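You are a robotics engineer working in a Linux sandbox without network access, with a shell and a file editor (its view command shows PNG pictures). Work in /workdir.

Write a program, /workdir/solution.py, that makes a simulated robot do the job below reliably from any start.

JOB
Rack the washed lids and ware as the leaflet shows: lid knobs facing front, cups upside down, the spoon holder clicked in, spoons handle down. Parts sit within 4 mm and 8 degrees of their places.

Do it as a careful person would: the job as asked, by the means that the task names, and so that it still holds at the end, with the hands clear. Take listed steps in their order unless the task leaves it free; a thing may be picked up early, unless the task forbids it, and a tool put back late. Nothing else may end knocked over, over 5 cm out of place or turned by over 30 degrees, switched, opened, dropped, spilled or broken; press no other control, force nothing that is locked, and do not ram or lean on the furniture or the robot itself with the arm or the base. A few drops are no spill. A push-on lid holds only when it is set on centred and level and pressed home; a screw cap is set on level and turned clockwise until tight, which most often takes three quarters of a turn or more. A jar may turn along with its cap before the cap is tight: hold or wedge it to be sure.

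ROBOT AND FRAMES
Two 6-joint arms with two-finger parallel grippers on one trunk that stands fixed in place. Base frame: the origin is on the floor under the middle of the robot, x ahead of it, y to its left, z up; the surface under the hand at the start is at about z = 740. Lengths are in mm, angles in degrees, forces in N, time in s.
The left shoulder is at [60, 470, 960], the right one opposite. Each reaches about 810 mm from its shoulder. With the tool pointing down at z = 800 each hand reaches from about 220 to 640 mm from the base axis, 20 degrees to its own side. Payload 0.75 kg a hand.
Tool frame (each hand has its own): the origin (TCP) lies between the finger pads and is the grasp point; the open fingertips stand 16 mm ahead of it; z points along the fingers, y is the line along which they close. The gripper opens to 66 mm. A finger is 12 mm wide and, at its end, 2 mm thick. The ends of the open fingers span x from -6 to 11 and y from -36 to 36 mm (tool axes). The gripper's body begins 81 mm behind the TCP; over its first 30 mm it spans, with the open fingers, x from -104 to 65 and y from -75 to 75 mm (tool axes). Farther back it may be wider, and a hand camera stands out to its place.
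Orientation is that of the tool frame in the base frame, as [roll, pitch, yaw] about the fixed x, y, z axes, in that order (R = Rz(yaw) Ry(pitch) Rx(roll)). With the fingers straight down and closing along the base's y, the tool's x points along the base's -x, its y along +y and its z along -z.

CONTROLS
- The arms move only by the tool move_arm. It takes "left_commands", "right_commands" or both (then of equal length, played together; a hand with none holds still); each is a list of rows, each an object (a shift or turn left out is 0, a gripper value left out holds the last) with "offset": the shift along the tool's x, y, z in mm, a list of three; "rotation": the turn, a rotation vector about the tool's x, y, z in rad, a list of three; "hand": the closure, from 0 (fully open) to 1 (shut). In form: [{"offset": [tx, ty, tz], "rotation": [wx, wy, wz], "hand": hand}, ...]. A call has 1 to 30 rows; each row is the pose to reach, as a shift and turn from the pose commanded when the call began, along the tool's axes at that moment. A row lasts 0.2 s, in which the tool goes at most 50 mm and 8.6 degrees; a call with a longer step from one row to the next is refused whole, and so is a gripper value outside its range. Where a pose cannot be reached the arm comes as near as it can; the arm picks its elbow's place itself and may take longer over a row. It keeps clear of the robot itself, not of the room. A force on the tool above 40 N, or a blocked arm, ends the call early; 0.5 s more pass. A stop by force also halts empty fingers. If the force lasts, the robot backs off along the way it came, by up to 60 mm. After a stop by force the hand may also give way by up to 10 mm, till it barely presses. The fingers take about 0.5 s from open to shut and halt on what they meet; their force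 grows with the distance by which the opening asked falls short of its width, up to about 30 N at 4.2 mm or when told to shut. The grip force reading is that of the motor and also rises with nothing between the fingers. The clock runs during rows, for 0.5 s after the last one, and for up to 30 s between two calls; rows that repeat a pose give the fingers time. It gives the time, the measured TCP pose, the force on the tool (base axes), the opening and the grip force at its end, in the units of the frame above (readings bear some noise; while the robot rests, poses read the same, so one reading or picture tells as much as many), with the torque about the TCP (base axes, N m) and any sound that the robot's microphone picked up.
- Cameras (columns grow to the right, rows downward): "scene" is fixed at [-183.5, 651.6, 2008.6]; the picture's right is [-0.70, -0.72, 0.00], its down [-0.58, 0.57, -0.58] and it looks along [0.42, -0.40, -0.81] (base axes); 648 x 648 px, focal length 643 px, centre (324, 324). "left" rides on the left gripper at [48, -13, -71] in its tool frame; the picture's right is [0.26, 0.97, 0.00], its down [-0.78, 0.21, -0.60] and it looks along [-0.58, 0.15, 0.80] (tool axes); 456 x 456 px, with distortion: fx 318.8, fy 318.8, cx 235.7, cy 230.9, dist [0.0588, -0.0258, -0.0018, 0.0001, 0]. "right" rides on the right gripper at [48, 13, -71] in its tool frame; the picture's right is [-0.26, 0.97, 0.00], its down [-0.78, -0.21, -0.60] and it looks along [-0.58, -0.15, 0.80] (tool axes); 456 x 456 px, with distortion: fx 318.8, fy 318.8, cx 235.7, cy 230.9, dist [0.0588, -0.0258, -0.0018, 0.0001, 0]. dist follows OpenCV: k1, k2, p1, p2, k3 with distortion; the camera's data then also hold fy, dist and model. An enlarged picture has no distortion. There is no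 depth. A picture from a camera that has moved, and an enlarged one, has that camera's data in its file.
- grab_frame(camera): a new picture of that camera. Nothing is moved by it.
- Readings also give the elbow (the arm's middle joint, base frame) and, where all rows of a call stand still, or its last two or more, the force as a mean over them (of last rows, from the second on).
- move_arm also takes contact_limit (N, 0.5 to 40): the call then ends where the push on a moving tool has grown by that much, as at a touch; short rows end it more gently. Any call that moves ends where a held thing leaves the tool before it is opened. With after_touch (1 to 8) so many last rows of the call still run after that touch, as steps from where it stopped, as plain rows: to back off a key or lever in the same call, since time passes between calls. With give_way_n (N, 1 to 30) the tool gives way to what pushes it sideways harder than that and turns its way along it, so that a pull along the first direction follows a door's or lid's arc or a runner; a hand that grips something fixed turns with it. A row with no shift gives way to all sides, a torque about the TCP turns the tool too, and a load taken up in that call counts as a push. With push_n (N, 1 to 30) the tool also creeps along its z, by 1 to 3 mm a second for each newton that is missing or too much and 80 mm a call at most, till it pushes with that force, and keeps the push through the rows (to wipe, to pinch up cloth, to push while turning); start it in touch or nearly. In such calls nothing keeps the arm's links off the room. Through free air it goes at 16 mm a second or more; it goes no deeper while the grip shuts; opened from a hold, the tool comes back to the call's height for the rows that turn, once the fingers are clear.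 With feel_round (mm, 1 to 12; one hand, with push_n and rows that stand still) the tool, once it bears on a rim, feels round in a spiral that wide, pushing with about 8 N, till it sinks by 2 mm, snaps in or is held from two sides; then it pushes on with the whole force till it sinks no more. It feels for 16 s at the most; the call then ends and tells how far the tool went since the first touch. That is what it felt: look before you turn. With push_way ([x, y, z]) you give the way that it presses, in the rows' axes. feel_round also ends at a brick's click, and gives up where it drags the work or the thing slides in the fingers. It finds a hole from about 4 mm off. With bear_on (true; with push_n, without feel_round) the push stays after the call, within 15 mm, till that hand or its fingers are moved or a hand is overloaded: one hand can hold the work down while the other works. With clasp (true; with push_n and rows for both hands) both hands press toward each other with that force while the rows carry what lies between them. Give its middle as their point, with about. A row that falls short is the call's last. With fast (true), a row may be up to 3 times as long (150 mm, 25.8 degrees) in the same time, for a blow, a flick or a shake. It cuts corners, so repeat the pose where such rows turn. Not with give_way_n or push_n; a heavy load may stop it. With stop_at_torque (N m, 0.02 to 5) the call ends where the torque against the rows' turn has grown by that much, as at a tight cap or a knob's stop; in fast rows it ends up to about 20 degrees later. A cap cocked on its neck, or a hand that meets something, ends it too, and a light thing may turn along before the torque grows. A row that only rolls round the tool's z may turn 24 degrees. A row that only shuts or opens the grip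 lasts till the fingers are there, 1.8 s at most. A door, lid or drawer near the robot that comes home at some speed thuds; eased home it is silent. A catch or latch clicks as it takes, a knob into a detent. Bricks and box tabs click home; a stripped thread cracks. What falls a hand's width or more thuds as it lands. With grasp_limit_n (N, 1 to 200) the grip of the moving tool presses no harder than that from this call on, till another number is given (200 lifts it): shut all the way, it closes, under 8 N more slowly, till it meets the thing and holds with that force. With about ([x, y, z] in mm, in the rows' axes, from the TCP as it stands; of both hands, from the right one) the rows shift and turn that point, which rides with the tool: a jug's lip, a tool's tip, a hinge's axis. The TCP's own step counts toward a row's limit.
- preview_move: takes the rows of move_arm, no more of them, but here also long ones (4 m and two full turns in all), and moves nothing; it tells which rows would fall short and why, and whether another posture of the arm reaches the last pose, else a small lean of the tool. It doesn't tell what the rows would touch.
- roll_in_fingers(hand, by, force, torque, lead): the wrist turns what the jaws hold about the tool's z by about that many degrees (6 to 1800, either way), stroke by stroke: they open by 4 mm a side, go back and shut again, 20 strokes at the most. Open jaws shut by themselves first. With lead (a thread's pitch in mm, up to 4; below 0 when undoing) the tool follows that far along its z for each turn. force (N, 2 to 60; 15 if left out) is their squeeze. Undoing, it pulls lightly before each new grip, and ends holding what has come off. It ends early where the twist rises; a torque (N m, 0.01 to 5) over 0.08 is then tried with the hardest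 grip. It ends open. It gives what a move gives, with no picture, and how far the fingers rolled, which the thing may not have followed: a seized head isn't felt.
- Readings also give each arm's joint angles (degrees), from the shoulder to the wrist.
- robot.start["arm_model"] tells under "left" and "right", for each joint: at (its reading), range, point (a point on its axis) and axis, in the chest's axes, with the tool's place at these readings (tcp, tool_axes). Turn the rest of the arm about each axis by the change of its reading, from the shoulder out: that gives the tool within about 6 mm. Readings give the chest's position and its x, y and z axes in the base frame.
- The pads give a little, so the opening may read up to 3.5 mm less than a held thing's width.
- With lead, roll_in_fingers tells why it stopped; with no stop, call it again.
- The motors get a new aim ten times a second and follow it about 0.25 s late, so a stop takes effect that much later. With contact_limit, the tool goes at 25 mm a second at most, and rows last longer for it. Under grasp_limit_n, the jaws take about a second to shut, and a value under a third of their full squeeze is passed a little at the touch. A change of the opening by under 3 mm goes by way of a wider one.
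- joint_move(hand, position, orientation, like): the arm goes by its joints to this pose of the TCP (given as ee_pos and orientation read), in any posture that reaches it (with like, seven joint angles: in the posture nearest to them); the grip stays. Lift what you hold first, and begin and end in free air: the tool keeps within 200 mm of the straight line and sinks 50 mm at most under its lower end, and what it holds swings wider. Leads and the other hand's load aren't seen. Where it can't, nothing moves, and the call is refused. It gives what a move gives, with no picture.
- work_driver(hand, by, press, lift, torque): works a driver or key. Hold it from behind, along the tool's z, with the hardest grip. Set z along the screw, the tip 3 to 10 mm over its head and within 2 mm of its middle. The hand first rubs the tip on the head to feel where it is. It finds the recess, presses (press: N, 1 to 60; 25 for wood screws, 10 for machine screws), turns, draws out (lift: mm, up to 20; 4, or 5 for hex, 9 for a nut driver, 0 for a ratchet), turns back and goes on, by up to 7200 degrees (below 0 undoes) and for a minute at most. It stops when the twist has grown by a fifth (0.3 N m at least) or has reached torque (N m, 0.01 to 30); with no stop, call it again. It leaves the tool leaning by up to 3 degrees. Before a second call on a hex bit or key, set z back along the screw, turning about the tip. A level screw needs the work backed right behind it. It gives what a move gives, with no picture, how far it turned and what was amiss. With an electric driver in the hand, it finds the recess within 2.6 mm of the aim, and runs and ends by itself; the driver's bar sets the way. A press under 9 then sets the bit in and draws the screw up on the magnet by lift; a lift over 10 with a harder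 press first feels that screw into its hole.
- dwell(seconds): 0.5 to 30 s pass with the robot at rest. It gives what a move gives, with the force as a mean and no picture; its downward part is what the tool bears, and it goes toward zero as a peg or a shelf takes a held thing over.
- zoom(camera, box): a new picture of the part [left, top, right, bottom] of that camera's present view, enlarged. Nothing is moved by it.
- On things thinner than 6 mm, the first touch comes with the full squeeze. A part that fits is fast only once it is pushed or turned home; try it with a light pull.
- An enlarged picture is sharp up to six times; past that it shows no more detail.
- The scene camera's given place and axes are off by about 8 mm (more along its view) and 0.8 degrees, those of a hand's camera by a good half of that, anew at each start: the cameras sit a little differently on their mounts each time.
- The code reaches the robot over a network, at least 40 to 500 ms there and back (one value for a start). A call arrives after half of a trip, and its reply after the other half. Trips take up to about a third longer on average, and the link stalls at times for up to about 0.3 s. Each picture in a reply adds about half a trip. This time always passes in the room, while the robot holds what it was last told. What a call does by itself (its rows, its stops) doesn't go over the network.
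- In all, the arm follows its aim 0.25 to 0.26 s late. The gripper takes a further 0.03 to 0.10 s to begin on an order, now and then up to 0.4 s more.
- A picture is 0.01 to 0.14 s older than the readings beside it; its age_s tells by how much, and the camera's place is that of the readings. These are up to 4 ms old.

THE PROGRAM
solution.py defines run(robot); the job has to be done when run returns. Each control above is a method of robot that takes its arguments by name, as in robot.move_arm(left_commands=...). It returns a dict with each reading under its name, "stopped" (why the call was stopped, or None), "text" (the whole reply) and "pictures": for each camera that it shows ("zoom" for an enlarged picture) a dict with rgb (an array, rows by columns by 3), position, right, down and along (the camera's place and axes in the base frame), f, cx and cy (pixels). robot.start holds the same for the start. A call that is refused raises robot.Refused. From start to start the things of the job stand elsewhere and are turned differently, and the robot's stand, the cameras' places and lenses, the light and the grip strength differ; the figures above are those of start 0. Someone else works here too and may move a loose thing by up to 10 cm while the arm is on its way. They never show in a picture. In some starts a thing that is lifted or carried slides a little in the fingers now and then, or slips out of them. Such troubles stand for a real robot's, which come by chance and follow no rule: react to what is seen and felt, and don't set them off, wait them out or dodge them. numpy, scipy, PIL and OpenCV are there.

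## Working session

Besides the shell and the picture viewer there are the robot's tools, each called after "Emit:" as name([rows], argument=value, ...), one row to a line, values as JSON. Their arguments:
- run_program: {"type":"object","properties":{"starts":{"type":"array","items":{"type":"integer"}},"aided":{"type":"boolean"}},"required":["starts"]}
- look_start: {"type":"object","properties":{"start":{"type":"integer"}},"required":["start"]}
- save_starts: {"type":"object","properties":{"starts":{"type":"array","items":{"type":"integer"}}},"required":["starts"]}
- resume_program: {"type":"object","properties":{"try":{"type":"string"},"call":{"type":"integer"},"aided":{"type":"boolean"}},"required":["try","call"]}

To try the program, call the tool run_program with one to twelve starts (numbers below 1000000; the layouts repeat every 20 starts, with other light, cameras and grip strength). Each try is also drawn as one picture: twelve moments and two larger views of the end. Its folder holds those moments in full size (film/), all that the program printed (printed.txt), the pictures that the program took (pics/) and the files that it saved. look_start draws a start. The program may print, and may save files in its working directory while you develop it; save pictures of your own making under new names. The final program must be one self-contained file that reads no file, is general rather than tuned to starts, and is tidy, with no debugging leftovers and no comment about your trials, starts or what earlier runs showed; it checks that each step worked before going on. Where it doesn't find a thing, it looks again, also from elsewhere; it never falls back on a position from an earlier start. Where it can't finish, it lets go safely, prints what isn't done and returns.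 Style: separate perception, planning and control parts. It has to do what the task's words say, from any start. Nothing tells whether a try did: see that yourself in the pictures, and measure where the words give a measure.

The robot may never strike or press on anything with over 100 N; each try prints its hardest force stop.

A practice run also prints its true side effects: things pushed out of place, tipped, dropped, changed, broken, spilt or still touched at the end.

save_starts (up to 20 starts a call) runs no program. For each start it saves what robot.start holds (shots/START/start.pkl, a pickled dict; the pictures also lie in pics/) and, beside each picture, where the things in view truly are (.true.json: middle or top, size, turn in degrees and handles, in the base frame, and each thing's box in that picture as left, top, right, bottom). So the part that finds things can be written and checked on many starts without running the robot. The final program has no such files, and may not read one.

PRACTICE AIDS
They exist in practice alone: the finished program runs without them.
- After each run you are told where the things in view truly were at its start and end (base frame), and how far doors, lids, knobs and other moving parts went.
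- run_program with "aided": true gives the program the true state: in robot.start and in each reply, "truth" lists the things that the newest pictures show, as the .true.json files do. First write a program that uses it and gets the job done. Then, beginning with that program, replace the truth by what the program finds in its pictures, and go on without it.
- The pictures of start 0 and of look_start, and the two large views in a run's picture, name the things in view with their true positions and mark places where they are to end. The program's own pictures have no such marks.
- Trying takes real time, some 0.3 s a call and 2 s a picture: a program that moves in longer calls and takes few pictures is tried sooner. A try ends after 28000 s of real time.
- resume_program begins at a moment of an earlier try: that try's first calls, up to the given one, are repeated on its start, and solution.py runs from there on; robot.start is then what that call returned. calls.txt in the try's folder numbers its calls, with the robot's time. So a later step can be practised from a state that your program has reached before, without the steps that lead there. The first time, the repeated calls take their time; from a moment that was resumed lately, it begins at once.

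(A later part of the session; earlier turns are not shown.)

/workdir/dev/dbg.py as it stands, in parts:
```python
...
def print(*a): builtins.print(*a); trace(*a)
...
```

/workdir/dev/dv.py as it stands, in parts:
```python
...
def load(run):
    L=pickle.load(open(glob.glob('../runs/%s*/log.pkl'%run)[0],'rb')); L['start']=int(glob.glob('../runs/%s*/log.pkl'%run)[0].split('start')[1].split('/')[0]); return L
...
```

```bash
cd /workdir/dev; cat src/10_geometry.py src/20_robot.py; cat dv.py; nproc; free -g
```

```text
"""Racks a plate, three lids, a spoon holder, four spoons, three tumblers and two bowls as the leaflet shows.

Parts of this file: geometry, measures, perception, planning, control, and the job itself.
Lengths are in mm, angles in degrees unless a name says otherwise; poses are 4 x 4 matrices.
"""
import itertools
import math

import cv2
import numpy as np
from scipy import ndimage
from scipy.sparse import csgraph
from scipy.spatial.transform import Rotation

# ======================================================================================================================
# Geometry
# ======================================================================================================================

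EX, EY, EZ = np.eye(3)
DEG = math.pi / 180
norm = np.linalg.norm


def unit(v):
    v = np.asarray(v, float)
    return v / np.maximum(norm(v, axis=-1, keepdims=True), 1e-9)


def shift(x=0.0, y=0.0, z=0.0):
    pose = np.eye(4)
    pose[:3, 3] = x, y, z
    return pose


def turn(axis, angle):
    """Rotation about the axis 0, 1 or 2; an array of angles gives an array of poses."""
    angle = np.asarray(angle, float) * DEG
    i, j = (axis + 1) % 3, (axis + 2) % 3
    pose = np.zeros(angle.shape + (4, 4))
    pose[..., axis, axis] = pose[..., 3, 3] = 1
    pose[..., i, i] = pose[..., j, j] = np.cos(angle)
    pose[..., j, i] = np.sin(angle)
    pose[..., i, j] = -pose[..., j, i]
    return pose


def rot_x(angle):
    return turn(0, angle)


def rot_y(angle):
    return turn(1, angle)


def rot_z(angle):
    return turn(2, angle)


def frame(origin, z, x=None):
    """The pose at origin whose z is the given one and whose x is nearest to the given one."""
    z = unit(z)
    if x is None:
        x = EX if abs(z[0]) < 0.9 else EY
    y = unit(np.cross(z, x))
    pose = shift(*origin)
    pose[:3, :3] = np.c_[np.cross(y, z), y, z]
    return pose


def inverse(pose):
    out = np.zeros_like(pose)
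    out[..., :3, :3] = np.swapaxes(pose[..., :3, :3], -1, -2)
    out[..., :3, 3] = -np.einsum("...ij,...j->...i", out[..., :3, :3], pose[..., :3, 3])
    out[..., 3, 3] = 1
    return out


def apply(pose, points):
    """Points (n, 3) under one pose or under each of many; a single point (3,) under one pose."""
    points = np.asarray(points, float)
    if points.ndim == 1:
        return pose[..., :3, :3] @ points + pose[..., :3, 3]
    return points @ np.swapaxes(pose[..., :3, :3], -1, -2) + pose[..., None, :3, 3]


def from_twist(twist):
    """Pose from [shift, rotation vector in degrees]."""
    twist = np.asarray(twist, float)
    pose = np.zeros(twist.shape[:-1] + (4, 4))
    pose[..., :3, :3] = Rotation.from_rotvec(twist[..., 3:] * DEG).as_matrix()
    pose[..., :3, 3] = twist[..., :3]
    pose[..., 3, 3] = 1
    return pose


def to_twist(pose):
    return np.concatenate([pose[..., :3, 3], Rotation.from_matrix(pose[..., :3, :3]).as_rotvec() / DEG], -1)


def between(a, b, share):
    """The pose that share of the straight way from a to b."""
    return a @ from_twist(np.multiply.outer(share, to_twist(inverse(a) @ b)))


def angle_between(a, b):
    return math.acos(np.clip(unit(a) @ unit(b), -1, 1)) / DEG


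def heading(pose):
    return math.atan2(pose[1, 0], pose[0, 0]) / DEG


def circle(count):
    angle = (np.arange(count) + 0.5) * 2 * math.pi / count
    return np.c_[np.cos(angle), np.sin(angle), np.zeros(count)]


def grid(*ranges):
    return np.array(list(itertools.product(*ranges)), float)


class Solids:
    """A set of boxes and cylinders, for distances and lines of sight. A cylinder's axis is its own z."""

    def __init__(self, poses=(), halves=(), rounds=()):
        self.poses = np.reshape(poses, (-1, 4, 4))
        self.halves = np.reshape(halves, (-1, 3))
        self.rounds = np.array(rounds, bool)

    @staticmethod
    def box(corner, opposite):
        corner, opposite = np.array(corner, float), np.array(opposite, float)
        return Solids(shift(*(corner + opposite) / 2), abs(opposite - corner) / 2, [False])

    @staticmethod
    def rod(start, end, radius):
        start, end = np.array(start, float), np.array(end, float)
        return Solids(frame((start + end) / 2, end - start), [radius, radius, norm(end - start) / 2], [True])

    @staticmethod
    def disc(radius, low, high):
        return Solids.rod([0, 0, low], [0, 0, high], radius)

    @staticmethod
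    def join(parts):
        parts = [Solids(), *parts]
        return Solids(*(np.concatenate([getattr(p, key) for p in parts]) for key in ("poses", "halves", "rounds")))

    def __add__(self, other):
        return Solids.join([self, other])

    def moved(self, pose):
        return Solids(pose @ self.poses, self.halves, self.rounds)

    def grown(self, by):
        return Solids(self.poses, np.maximum(self.halves + by, 0.01), self.rounds)

    def only(self, chosen):
        return Solids(self.poses[chosen], self.halves[chosen], self.rounds[chosen])

    def _local(self, points):
        return (points[None] - self.poses[:, None, :3, 3]) @ self.poses[:, :3, :3]

    def distances(self, points):
        """Signed distance of each point from each solid, as (solids, points)."""
        local = abs(self._local(points))
        local[self.rounds, :, 0] = np.hypot(local[self.rounds, :, 0], local[self.rounds, :, 1])
        local[self.rounds, :, 1] = -1e6
        local -= self.halves[:, None]
        return norm(np.maximum(local, 0), axis=2) + np.minimum(local.max(2), 0)

    def gap(self, balls, far=60.0):
        """The least distance, at most far, from balls given as rows [x, y, z, radius]."""
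        if not len(balls) or not len(self.rounds):
            return far
        middle = (balls[:, :3].min(0) + balls[:, :3].max(0)) / 2
        extent = (norm(balls[:, :3] - middle, axis=1) + balls[:, 3]).max()
        near = self.only(self.distances(middle[None])[:, 0] < extent + far)
        return float((near.distances(balls[:, :3]) - balls[:, 3]).min(initial=far))

    def hide(self, eye, points):
        """Which of the points are hidden from the eye."""
        return self.free_share(eye, points) < 1

    def free_share(self, eye, points):
        """How much of the way from the eye to each point is free."""
        if not len(points) or not len(self.rounds):
            return np.ones(len(points))
        start = self._local(eye[None])
        way = self._local(points) - start
        way[abs(way) < 1e-9] = 1e-9
        first, second = (-self.halves[:, None] - start) / way, (self.halves[:, None] - start) / way
        enter, leave = np.minimum(first, second).max(2), np.maximum(first, second).min(2)
        a = (way[..., :2] ** 2).sum(2)
        b = (way[..., :2] * start[..., :2]).sum(2)
        root = b * b - a * ((start[..., :2] ** 2).sum(2) - self.halves[:, :1] ** 2)
        half = np.sqrt(np.maximum(root, 0))
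        rounds = self.rounds[:, None]
        enter = np.where(rounds, np.maximum(enter, (-b - half) / a), enter)
        leave = np.where(rounds, np.minimum(leave, (-b + half) / a), leave)
        return np.where((enter < leave) & (leave > 0), enter, 1.0).min(0, initial=1.0)


def ball_chain(start, end, first_radius, last_radius, count):
    share = np.linspace(0, 1, count)[:, None]
    return (1 - share) * np.r_[start, first_radius] + share * np.r_[end, last_radius]


def ball_ring(radius, height, ball, count):
    return np.c_[circle(count) * radius + [0, 0, height], np.full(count, ball)]


def move_balls(pose, balls):
    return np.c_[apply(pose, balls[:, :3]), balls[:, 3]]


# ======================================================================================================================
# Measures of the robot
# ======================================================================================================================

SIDES = ("left", "right")
MIRROR = {"left": -1, "right": 1}
DOWN = rot_y(180)
JOINT_LOW = np.array([-175.0, -104, 2, -175, -105, -175])
JOINT_HIGH = np.array([175.0, 70, 178, 175, 126, 175])
JOINT_AXES = (2, 1, 1, 0, 1, 0)
UPPER_ARM, ELBOW_OFFSET, FOREARM, HAND_LENGTH = 300.0, 59.55, 300.0, 200.0
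LINKS = [np.eye(4), np.eye(4), shift(ELBOW_OFFSET, 0, UPPER_ARM) @ rot_y(-90), shift(200), shift(100), shift(70)]
FLANGE_TO_TOOL = shift(130) @ rot_y(90)
LINK_MASSES = [(1, 0.79, (20, 0, 260)), (2, 0.32, (105, 0, 0)), (3, 0.41, (51, 0, 0)), (4, 0.115, (47, 0, 10)),
               (5, 0.59, (66, 0, 14))]
FULL_OPENING = 66.0
FINGERTIP, PAD_MIDDLE = 16.0, 2.5  # along the tool's z and x


def other(side):
    return SIDES[1 - SIDES.index(side)]


def shoulder_pose(side):
    return shift(60, -470 * MIRROR[side], 960)


def camera_mount(side):
    """A hand camera's nominal pose in the tool frame."""
    sign = MIRROR[side]
    return frame([48.0, 12.7 * sign, -70.7], [-0.5767, -0.1528 * sign, 0.8026], [-0.2561 * sign, 0.9666, 0])


def link_poses(joints):
    """Poses of the six links and the tool in the shoulder's frame, as (..., 7, 4, 4)."""
    joints = np.asarray(joints, float)
    poses, pose = [], np.eye(4)
    for i, (link, axis) in enumerate(zip(LINKS, JOINT_AXES)):
        pose = pose @ link @ turn(axis, joints[..., i])
        poses.append(pose)
    return np.stack(poses + [pose @ FLANGE_TO_TOOL], -3)


def tool_pose(joints):
    return link_poses(joints)[..., 6, :, :]


def solve_joints(pose):
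    """Both wrist postures (..., 2, 6) that give a tool pose in the shoulder's frame; NaN where it is out of reach."""
    wrist = pose[..., :3, 3] - HAND_LENGTH * pose[..., :3, 2]
    out = np.hypot(wrist[..., 0], wrist[..., 1])
    span = np.hypot(out, wrist[..., 2])
    upper, bend = math.hypot(UPPER_ARM, ELBOW_OFFSET), math.atan2(ELBOW_OFFSET, UPPER_ARM) / DEG
    span = np.where((span > 30) & (span < upper + FOREARM), span, np.nan)
    waist = np.arctan2(wrist[..., 1], wrist[..., 0]) / DEG
    rise = np.arctan2(wrist[..., 2], out) + np.arccos((upper ** 2 + span ** 2 - FOREARM ** 2) / (2 * upper * span))
    shoulder = 90 - bend - rise / DEG
    elbow = 180 + bend - np.arccos((upper ** 2 + FOREARM ** 2 - span ** 2) / (2 * upper * FOREARM)) / DEG
    rest = rot_y(90 - shoulder - elbow) @ rot_z(-waist) @ pose @ rot_y(-90)
    return np.stack([np.stack([waist, shoulder, elbow,
                               np.arctan2(sign * rest[..., 1, 0], -sign * rest[..., 2, 0]) / DEG,
                               sign * np.arccos(np.clip(rest[..., 0, 0], -1, 1)) / DEG,
                               np.arctan2(sign * rest[..., 0, 1], sign * rest[..., 0, 2]) / DEG], -1)
                     for sign in (1, -1)], -2)


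def nearest_joints(pose, near):
    """The posture for a pose that is nearest to the given one, its rolls unwrapped towards it."""
    options = near + (solve_joints(pose) - near + 180) % 360 - 180
    return options[np.argmin(np.nan_to_num(abs(options - near).sum(1), nan=1e9))]


def gravity_torques(joints):
    """What the arm's own weight puts on each joint, in N m."""
    poses = link_poses(joints)
    torques = np.zeros(6)
    for link, mass, centre in LINK_MASSES:
        levers = (apply(poses[link], centre) - poses[:link + 1, :3, 3]) / 1000
        axes = poses[np.arange(link + 1), :3, JOINT_AXES[:link + 1]]
        torques[:link + 1] += (np.cross(levers, [0, 0, -9.81 * mass]) * axes).sum(1)
    return torques


def finger_struts(opening):
    """Each finger is a wedge-shaped frame of two struts. Gives their tips, middles and roots in the tool frame."""
    return [np.array([[tip, sign * (opening / 2 + 1.3), 14.0], [middle, sign * (opening / 2 + 7), -10],
                      [root, sign * (opening / 2 + 16), -52]])
            for sign in (-1, 1) for tip, middle, root in ((-1.0, -7.0, -18.0), (6.0, 12.0, 26.0))]


def finger_balls(opening):
    parts = []
    for tip, middle, root in finger_struts(opening):
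        parts += [ball_chain(tip, middle, 2.0, 5.5, 7)[:-1], ball_chain(middle, root, 5.5, 10.0, 6)]
    side = opening / 2 + 15
    return np.vstack(parts + [np.c_[grid([-10, 16], [-side, side], [-68]), np.full(4, 13)]])


def hand_balls(side):
    """The gripper without its fingers: rail, motor, bracket and camera."""
    return np.vstack([np.c_[grid([-10, 14], np.linspace(-60, 60, 7), [-92]), np.full(14, 19)],
                      np.c_[grid([-21, 25], [-69, 69], [-83, -101]), np.full(8, 9)],
                      ball_chain([0, 0, -120], [0, 0, -200], 35, 36, 4), [[-48, 0, -120, 20]],
                      np.c_[grid([-91, -72], [-9, 9], [-110, -126]), np.full(8, 18)],
                      ball_chain([32, 13 * MIRROR[side], -85], [55, 13 * MIRROR[side], -81], 10, 14, 2)])


def hand_solids(opening):
    """The gripper as something that blocks the view, in the tool frame."""
    parts = [Solids.box([-28, -76, -108], [32, 76, -76]), Solids.box([-108, -23, -140], [-40, 23, -95]),
             Solids.rod([0, 0, -108], [0, 0, -200], 35)]
    for tip, middle, root in finger_struts(opening):
        parts += [Solids.rod(tip + 3 * EZ, (tip + middle) / 2, 4.5), Solids.rod((tip + middle) / 2, middle, 7),
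                  Solids.rod(middle, (middle + root) / 2, 9.5), Solids.rod((middle + root) / 2, root - 12 * EZ, 12)]
    return Solids.join(parts)


def limb_ends(links):
    """Upper arm, elbow and forearm as (start, end, radius), from the link poses."""
    bend = apply(links[1], [0, 0, UPPER_ARM])
    points = links[:, :3, 3]
    return [(points[1], bend, 40), (bend, points[2], 50), (points[2], apply(links[2], [240, 0, 0]), 42),
            (apply(links[2], [200, 0, 0]), apply(links[3], [125, 0, 0]), 46)]
from lib import *
import pickle, json, time, sys, glob
from PIL import Image
np.set_printoptions(precision=2,suppress=True,linewidth=200)
def tile(ims,nc,out='/tmp/a.png'):
    h=max(i.shape[0] for i in ims); w=max(i.shape[1] for i in ims)
    W=np.zeros((h*((len(ims)+nc-1)//nc),w*nc,3),np.uint8)
    for k,i in enumerate(ims): W[h*(k//nc):h*(k//nc)+i.shape[0],w*(k%nc):w*(k%nc)+i.shape[1]]=i
    Image.fromarray(W).save(out)
def show(view,items,size=456,crop=None,label='',gamma=.75,others=Solids(),raw=False):
    """items: (shape,pose); crop: margin factor round the first item"""
    pts=[]
    for shape,pose in items:
        o=Outline(shape,pose,view,others)
        if len(o): pts.append((o.trace(pose)[0],o.match(pose,.9*max(1.5,.8*o.scale))[3]))
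    n=view.rgb.shape[0]; c=np.array([n/2,n/2]); h=n/2
    if crop and pts: lo,hi=pts[0][0].min(0),pts[0][0].max(0); c=(lo+hi)/2; h=min(max((hi-lo).max()/2*crop,20),n/2); c=np.clip(c,h,n-h)
    s=size/2/h; sg=-1 if view.pose[2,1]>0 else 1; s*=sg; M=np.array([[s,0,size/2-s*c[0]],[0,s,size/2-s*c[1]]])
    im=cv2.warpAffine((255*(view.rgb/255)**gamma).astype(np.uint8),M,(size,size),flags=cv2.INTER_CUBIC)
    for u,f in ([] if raw else pts):
        for q,ok in zip(u@M[:,:2].T+M[:,2],f): cv2.circle(im,tuple(np.round(q*16).astype(int)),14,(0,255,0) if ok else (255,0,0),-1,cv2.LINE_AA,4)
    cv2.putText(im,label,(2,12),0,.45,(255,255,0),1,cv2.LINE_AA); return im
def rd(r,side):
    q=r[side+'_joint angles']; s=MIRROR[side]; return np.array([s*q[0],q[1],q[3],s*q[4],q[5],s*q[6]])
def pic_joints(pic,side,near): return nearest_joints(inverse(shoulder_pose(side))@camera_pose(pic)@inverse(camera_mount(side)),near)
KIND={'side plate':'plate','large pot lid':'large lid','medium pot lid':'medium lid','small pot lid':'small lid','tea tumbler':'tumbler','chutney bowl':'bowl','dessert spoon':'spoon','spoon holder':'holder'}
def mkview(v): return View(v['pic'],v['pose'],Solids(*v['blockers']))
def load(run):
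    L=pickle.load(open(glob.glob('../runs/%s*/log.pkl'%run)[0],'rb')); L['start']=int(glob.glob('../runs/%s*/log.pkl'%run)[0].split('start')[1].split('/')[0]); return L
def truth(start,rack=None):
    T=json.load(open('/workdir/shots/%d/pics/000_scene.true.json'%(start%20)))['things']
    r=[t for t in T if t['name']=='draining rack'][0]; R=shift(r['centre'][0],r['centre'][1])@rot_z(r['yaw']+90)
    M=np.eye(4) if rack is None else rack@inverse(R); out=[]
    for t in T:
        if t['name'] in KIND:
            k=KIND[t['name']]; z=t['foot_top_z'][0]-740 if k!='spoon' else t['centre'][2]-740
            out.append((k,M@shift(t['centre'][0],t['centre'][1],z)@rot_z(t['yaw'])))
    return out,M@R
2
               total        used        free      shared  buff/cache   available
Mem:               3           0           3           0           0           3
Swap:              0           0           0
```

View /workdir/start0/pics/000_scene.png

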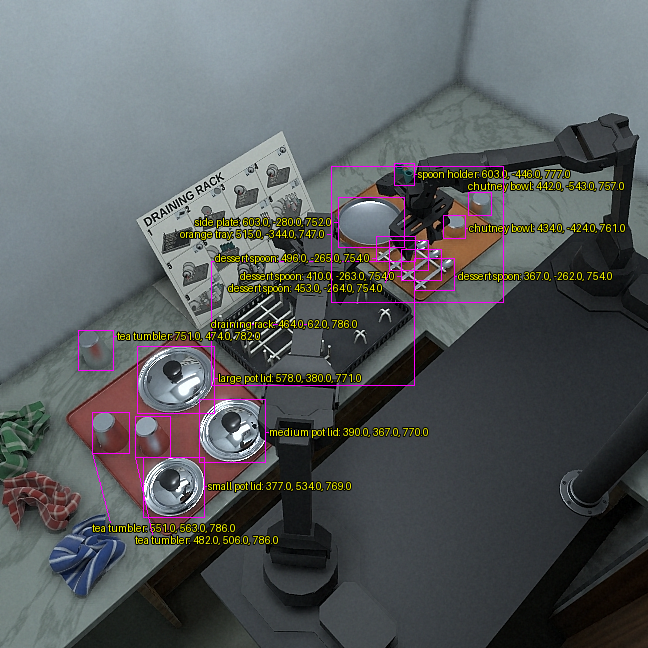

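```bash
cd /workdir/runs; ls 028_start3; ls 028_start3/pics | head -8; ls 028_start3/pics | wc -l; cat 028_start3/printed.txt | tail -20; grep -c fit# 028_start3/trace.txt; grep -E "fit#|shut|STEP" 028_start3/trace.txt | cut -c1-150 | head -70; du -sh /workdir/runs; df -h /workdir | tail -1
```

```text
calls.txt
film
film.png
log.pkl
pics
printed.txt
solution.py
trace.txt
295_zoom.json
295_zoom.png
297_right.json
297_right.png
300_right.json
300_right.png
311_right.json
311_right.png
172
un
    CHECK[i]=snapshot(job); trace('STEP',i,PLACES[i].kind,'call',CALLS[0]); job.fill(PLACES[i])
                                                                            ~~~~~~~~^^^^^^^^^^^
  File "solution.py", line 1917, in <lambda>
    old=getattr(cls,name); setattr(cls,name,lambda *a,**k:f(old,*a,**k))
                                                          ~^^^^^^^^^^^^
  File "solution.py", line 1990, in _
    old(self,place); t=[t for t in self.room.things if t.place is place]
    ~~~^^^^^^^^^^^^
  File "solution.py", line 1900, in fill
    self.move_on(thing)
    ~~~~~~~~~~~~^^^^^^^
  File "solution.py", line 1889, in move_on
    self.set_down(side, goal, end)
    ~~~~~~~~~~~~~^^^^^^^^^^^^^^^^^
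  File "solution.py", line 1824, in set_down
    raise Setback(f"the {hold.thing.kind} is not seen in the {side} hand")
<run_path>.Setback: the tumbler is not seen in the left hand

cpu 47
45
STEP 4 holder call 249
  fit#0 holder [0, 1] sup 0.93 [91 95] seen 1.7 tw [ 0.3  0.3 -0.6 -0.1  0.2 -0. ]
  fit#1 holder [2, 0, 1] sup 0.89 [78 91 95] seen 2.4 tw [-0.6 -0.5  1.  -0.   0.   0. ]
  shut: width 22.3 force 30.7 az -24 el 60 [ -2.  35.  95. -27.  24.  45.]
  fit#2 holder [3, 4] sup 0.89 [75 95] seen 1.2 tw [-0.9 -0.1  0.9 -0.   0.2  0.2]
  fit#3 holder [5, 6] sup 0.91 [87 93] seen 1.3 tw [ 0.6 -0.1 -0.6  0.1 -0.3  0.3]
  fit#4 holder [7, 8] sup 0.94 [90 95] seen 1.3 tw [ 0.2 -0.  -0.2 -0.1  0.1  0. ]
  fit#5 holder [9, 10] sup 0.91 [83 94] seen 1.3 tw [-0.1 -0.1 -0.1 -0.3  2.3  0.6]
  fit#6 holder [11, 12, 13] sup 0.91 [86 87 95] seen 2.2 tw [-0.5  0.3 -0.8 -0.3 -0.  -0. ]
  shut: width 0.0 force 24.0 az 65 el 58 [ 16.  48.  57.  29.  55. -64.]
  fit#7 holder [14, 15, 16] sup 0.90 [93 87 89] seen 2.3 tw [-0.7 -1.1 -6.5  0.5  0.1 -0.1]
STEP 5 spoon call 324
  fit#8 spoon [17, 18] sup 0.94 [97 90] seen 2.0 tw [ 0.1 -0.1  0.1  0.  -0.2 -0.6]
  fit#9 spoon [19, 17, 18] sup 0.94 [92 97 93] seen 3.0 tw [ 0.5 -0.   0.3 -0.  -0.2  0. ]
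  shut: width 25.2 force 31.5 az 90 el 71 [  -0.   26.  119.   32.   39. -117.]
  fit#10 spoon [20, 21] sup 0.92 [94 90] seen 1.8 tw [-2.7 -0.2  0.3  0.5  0.2 -0.5]
  fit#11 spoon [22, 23, 24] sup 0.84 [89 91 75] seen 2.0 tw [ 0.2  0.1 -0.2  0.7  1.4 -0.1]
  fit#12 spoon [25, 26, 27] sup 0.90 [ 87  90 100] seen 1.3 tw [-1.4  2.1 -3.7 -7.5  7.9  2.1]
STEP 6 spoon call 363
  fit#13 spoon [28, 29] sup 0.98 [97 98] seen 2.0 tw [ 0.6  0.4 -0.4  0.  -0.2 -0.4]
  fit#14 spoon [30, 28, 29] sup 0.98 [98 97 97] seen 2.7 tw [ 0.2 -0.7  0.2  0.1 -0.1  0. ]
  shut: width 6.7 force 31.2 az 89 el 80 [  9.  31. 108.  15.  40.  87.]
  fit#15 spoon [31, 32] sup 0.99 [100  98] seen 0.9 tw [ 0.7 -0.1 -1.3 -1.   0.   0.1]
  fit#16 spoon [33, 34, 35] sup 0.93 [100  93  90] seen 1.6 tw [ 1.1 -0.1  0.8  2.1 -0.5 -0. ]
  fit#17 spoon [36, 37] sup 0.82 [88 76] seen 1.1 tw [-2.  -0.4 -2.6 -0.5 -0.1  0.3]
STEP 7 spoon call 399
  fit#18 spoon [38] sup 0.89 [89] seen 0.9 tw [-1.2 -1.   0.5  0.  -0.   0.2]
  fit#19 spoon [39, 38] sup 0.92 [96 88] seen 1.6 tw [ 1.4  0.1 -0.2  0.  -0.1 -0.1]
  shut: width 7.2 force 31.2 az 90 el 80 [ 9. 36. 97. 13. 46. 89.]
  fit#20 spoon [40, 41] sup 0.95 [100  92] seen 0.9 tw [ 0.5 -0.  -1.3  0.3  0.2 -0.1]
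  fit#21 spoon [42, 43, 44] sup 0.92 [100  95  87] seen 1.9 tw [ 1.2 -0.   0.2  0.8 -0.7 -0.1]
  fit#22 spoon [45, 46, 47] sup 0.90 [93 94 83] seen 1.7 tw [-1.9 -0.2 -1.8 -1.3  0.9 -0. ]
STEP 8 spoon call 433
  fit#23 spoon [48] sup 0.89 [88] seen 1.0 tw [-1.1 -0.6  0.7  0.1 -0.   0.2]
  fit#24 spoon [49, 48] sup 0.93 [100  87] seen 1.7 tw [ 0.8  0.1 -0.2  0.1 -0.1 -0.2]
  shut: width 7.2 force 30.7 az 90 el 70 [ 4. 43. 85. 25. 53. 78.]
  fit#25 spoon [50, 51] sup 0.99 [ 96 100] seen 0.9 tw [ 0.9 -0.1 -0.3 -0.2  0.   0.5]
  fit#26 spoon [52, 53, 54] sup 0.83 [96 94 65] seen 2.0 tw [ 0.3  0.4  0.6  1.3 -1.  -0.9]
  fit#27 spoon [55, 56, 57] sup 0.90 [88 90 90] seen 1.7 tw [-0.8 -0.4 -2.  -1.   2.5 -0.1]
STEP 9 tumbler call 473
  fit#28 tumbler [58, 59] sup 0.94 [98 88] seen 2.0 tw [ 0.3  0.  -1.7 -0.   0.1  0. ]
  fit#29 tumbler [60, 58, 59] sup 0.95 [98 98 88] seen 2.8 tw [-0.8 -0.4  1.6 -0.1 -0.1 -0. ]
  shut: width 48.5 force 30.7 az -123 el 60 [  2.  50.  61. -25.  87. 131.]
  fit#30 tumbler [61, 62] sup 0.95 [94 97] seen 1.0 tw [-0.3 -0.1 -0.8  0.9 -0.4  1.6]
  fit#31 tumbler [63, 64] sup 0.91 [92 89] seen 1.5 tw [-0.3 -0.   0.8 -0.9  0.3 -1.5]
  fit#32 tumbler [65, 66] sup 0.90 [88 90] seen 1.5 tw [ 0.6  0.3 -0.1  0.9 -0.1  0.4]
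  fit#33 tumbler [67, 68] sup 0.88 [83 92] seen 1.7 tw [ 0.4  1.3  0.  -0.1 -0.  -1.9]
  fit#34 tumbler [69, 70] sup 0.88 [87 88] seen 1.8 tw [ 0.3 -0.3 -0.  -0.  -0.1  0. ]
  fit#35 tumbler [71, 69, 70] sup 0.92 [95 89 88] seen 2.8 tw [ 0.5 -0.1 -0.2  0.  -0.  -0. ]
  shut: width 48.2 force 30.7 az -61 el 60 [ 56.  54.  52. -27.  88. -58.]
  fit#36 tumbler [72] sup 0.94 [93] seen 1.0 tw [-1.3 -0.1 -0.9 -0.6  0.2 -0.3]
  fit#37 tumbler [73, 74, 75] sup 0.86 [88 90 79] seen 2.3 tw [-0.1 -0.1 -0.2 -1.3 -0.2  2.5]
  fit#38 tumbler [76, 77] sup 0.90 [92 84] seen 1.5 tw [ 0.5  0.  -0.3  0.   0.7  0.1]
  fit#39 tumbler [78, 79] sup 0.87 [98 75] seen 2.0 tw [ 0.9  0.9  0.2  0.  -0.3  2.2]
STEP 10 tumbler call 556
  fit#40 tumbler [80, 81] sup 0.80 [89 70] seen 2.0 tw [-0.4  0.7  0.3 -0.   0.1  0. ]
  fit#41 tumbler [82, 80, 81] sup 0.83 [88 90 72] seen 2.8 tw [ 0.2 -0.3  0.2 -0.  -0.   0. ]
  shut: width 47.5 force 31.1 az -99 el 60 [ 18.  53.  55. -27.  86. 122.]
  fit#42 tumbler [83] sup 0.97 [96] seen 0.7 tw [-0.2  0.   1.1 -0.4 -0.7  0. ]
  fit#43 tumbler [84, 85] sup 0.28 [46 15] seen 1.5 tw [-3.1 -0.2 -0.9  0.3 23.5 -0.3]
  fit#44 tumbler [84, 85] sup 0.45 [68 28] seen 1.6 tw [-11.1   0.1 -10.5  -1.7  14.7   1.3]
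    CHECK[i]=snapshot(job); trace('STEP',i,PLACES[i].kind,'call',CALLS[0]); job.fill(PLACES[i])
1.3G	/workdir/runs
/dev/vda        252G  3.0G   79G   4% /
```

```bash
cd /workdir/dev; cat sf.py; python3 - <<'E'
from dv import *
L=load('028'); print(len(L['views']),[m[0] for m in L['moves'] if m[1] in('zoom','grab_frame')][:6], L['views'][0]['pic']['rgb'].shape,{v['pic']['rgb'].shape for v in L['views']})
print(L['truth'][3][0], json.dumps(L['truth'][3][1])[:900])
L=load('018')
for m in L['moves']:
    if m[3].get('stopped'): print(m[0],m[1],m[3]['text'][:600])
ms=[m for m in L['moves'] if m[1]=='move_arm']
for m in ms[-8:]: print(m[0],list(m[2]),len(list(m[2].values())[0]),m[3]['time'],m[3]['right_ee_pos'],m[3]['right_width'])
E
```

```text
"""sf.py RUN fit ids...: shows logged fits; env RAW=1 without overlay, SZ size, NC columns"""
from dv import *
import os
L=load(sys.argv[1]); ims=[]
for i in map(int,sys.argv[2:]):
    f=L['fits'][i]; sh=SHAPES.get(f['kind'],RACK)
    for v in f['views']:
        ims.append(show(mkview(L['views'][v]),[(sh,f['pose'])],size=int(os.environ.get('SZ',440)),crop=float(os.environ.get('CROP',1.3)),label='f%d v%d %s'%(i,v,L['views'][v]['name']),others=Solids(*f['others']),raw=os.environ.get('RAW')))
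tile(ims,int(os.environ.get('NC',4)))
86 [252, 254, 257, 267, 268, 271] (648, 648, 3) {(648, 648, 3), (456, 456, 3)}
267 [{"name": "draining rack", "centre": [520.0, -50.0, 786.0], "size": [380.0, 300.0, 93.0], "yaw": -90.0, "tilt": 0, "foot_top_z": [740.0, 833.0]}, {"name": "side plate", "centre": [637.0, 39.0, 846.0], "size": [176.0, 176.0, 16.0], "yaw": 89.0, "tilt": 84, "foot_top_z": [743.0, 950.0]}, {"name": "large pot lid", "centre": [530.0, 44.0, 836.0], "size": [172.0, 172.0, 54.0], "yaw": 86.0, "tilt": 106, "foot_top_z": [730.0, 943.0], "handles": [[511.0, 46.0, 831.0]]}, {"name": "medium pot lid", "centre": [476.0, 38.0, 827.0], "size": [148.0, 148.0, 52.0], "yaw": -90.0, "tilt": 102, "foot_top_z": [749.0, 905.0], "handles": [[458.0, 38.0, 823.0]]}, {"name": "small pot lid", "centre": [412.0, 38.0, 812.0], "size": [124.0, 124.0, 49.0], "yaw": -90.0, "tilt": 105, "foot_top_z": [746.0, 878.0], "handles": [[395.0, 38.0, 808.0]]}, {"name": "tea tumbler", "centre": [685.0, 405.0, 786.0], "size": [62.0
96 move_arm time: 297.1
left_ee_pos: [114.3, 653.7, 1118.0]
left_orientation: [-179.0, 11.9, -104.6]
left_ft_force: [-0.4, -0.7, -0.2]
left_moment: [0.0, -0.07, 0.02]
left_width: 66.0
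left_gripper_force: 0.1
left_joint angles: [-74.3, -38.2, 0.0, 112.6, 0.7, 93.7, 1.1]
left_elbow: [22.0, 335.9, 1232.9]
right_ee_pos: [573.1, -287.3, 885.3]
right_orientation: [-155.0, -6.6, -134.4]
right_ft_force: [-6.7, -2.4, -1.9]
right_moment: [0.07, -0.29, 0.17]
right_width: 0.0
right_gripper_force: 21.9
right_joint angles: [28.8, 41.7, 0.0, 63.7, -26.8, 74.9, -11.2]
right_elbow: [274.1, -352.9, 1145.1]
right joints all
87 ['right_commands'] 1 287.5 [590.1, -305.0, 765.9] 15.8
88 ['right_commands'] 1 288.3 [589.7, -305.4, 766.0] 15.8
89 ['right_commands'] 1 289.1 [589.4, -305.5, 766.0] 15.6
90 ['right_commands'] 1 289.8 [589.2, -305.5, 765.8] 15.4
91 ['right_commands'] 1 290.6 [589.0, -305.5, 765.5] 15.4
92 ['right_commands'] 1 291.6 [588.7, -305.8, 765.2] 2.9
93 ['right_commands'] 6 293.4 [586.0, -304.0, 800.7] 2.9
96 ['right_commands'] 30 297.1 [573.1, -287.3, 885.3] 0.0
```

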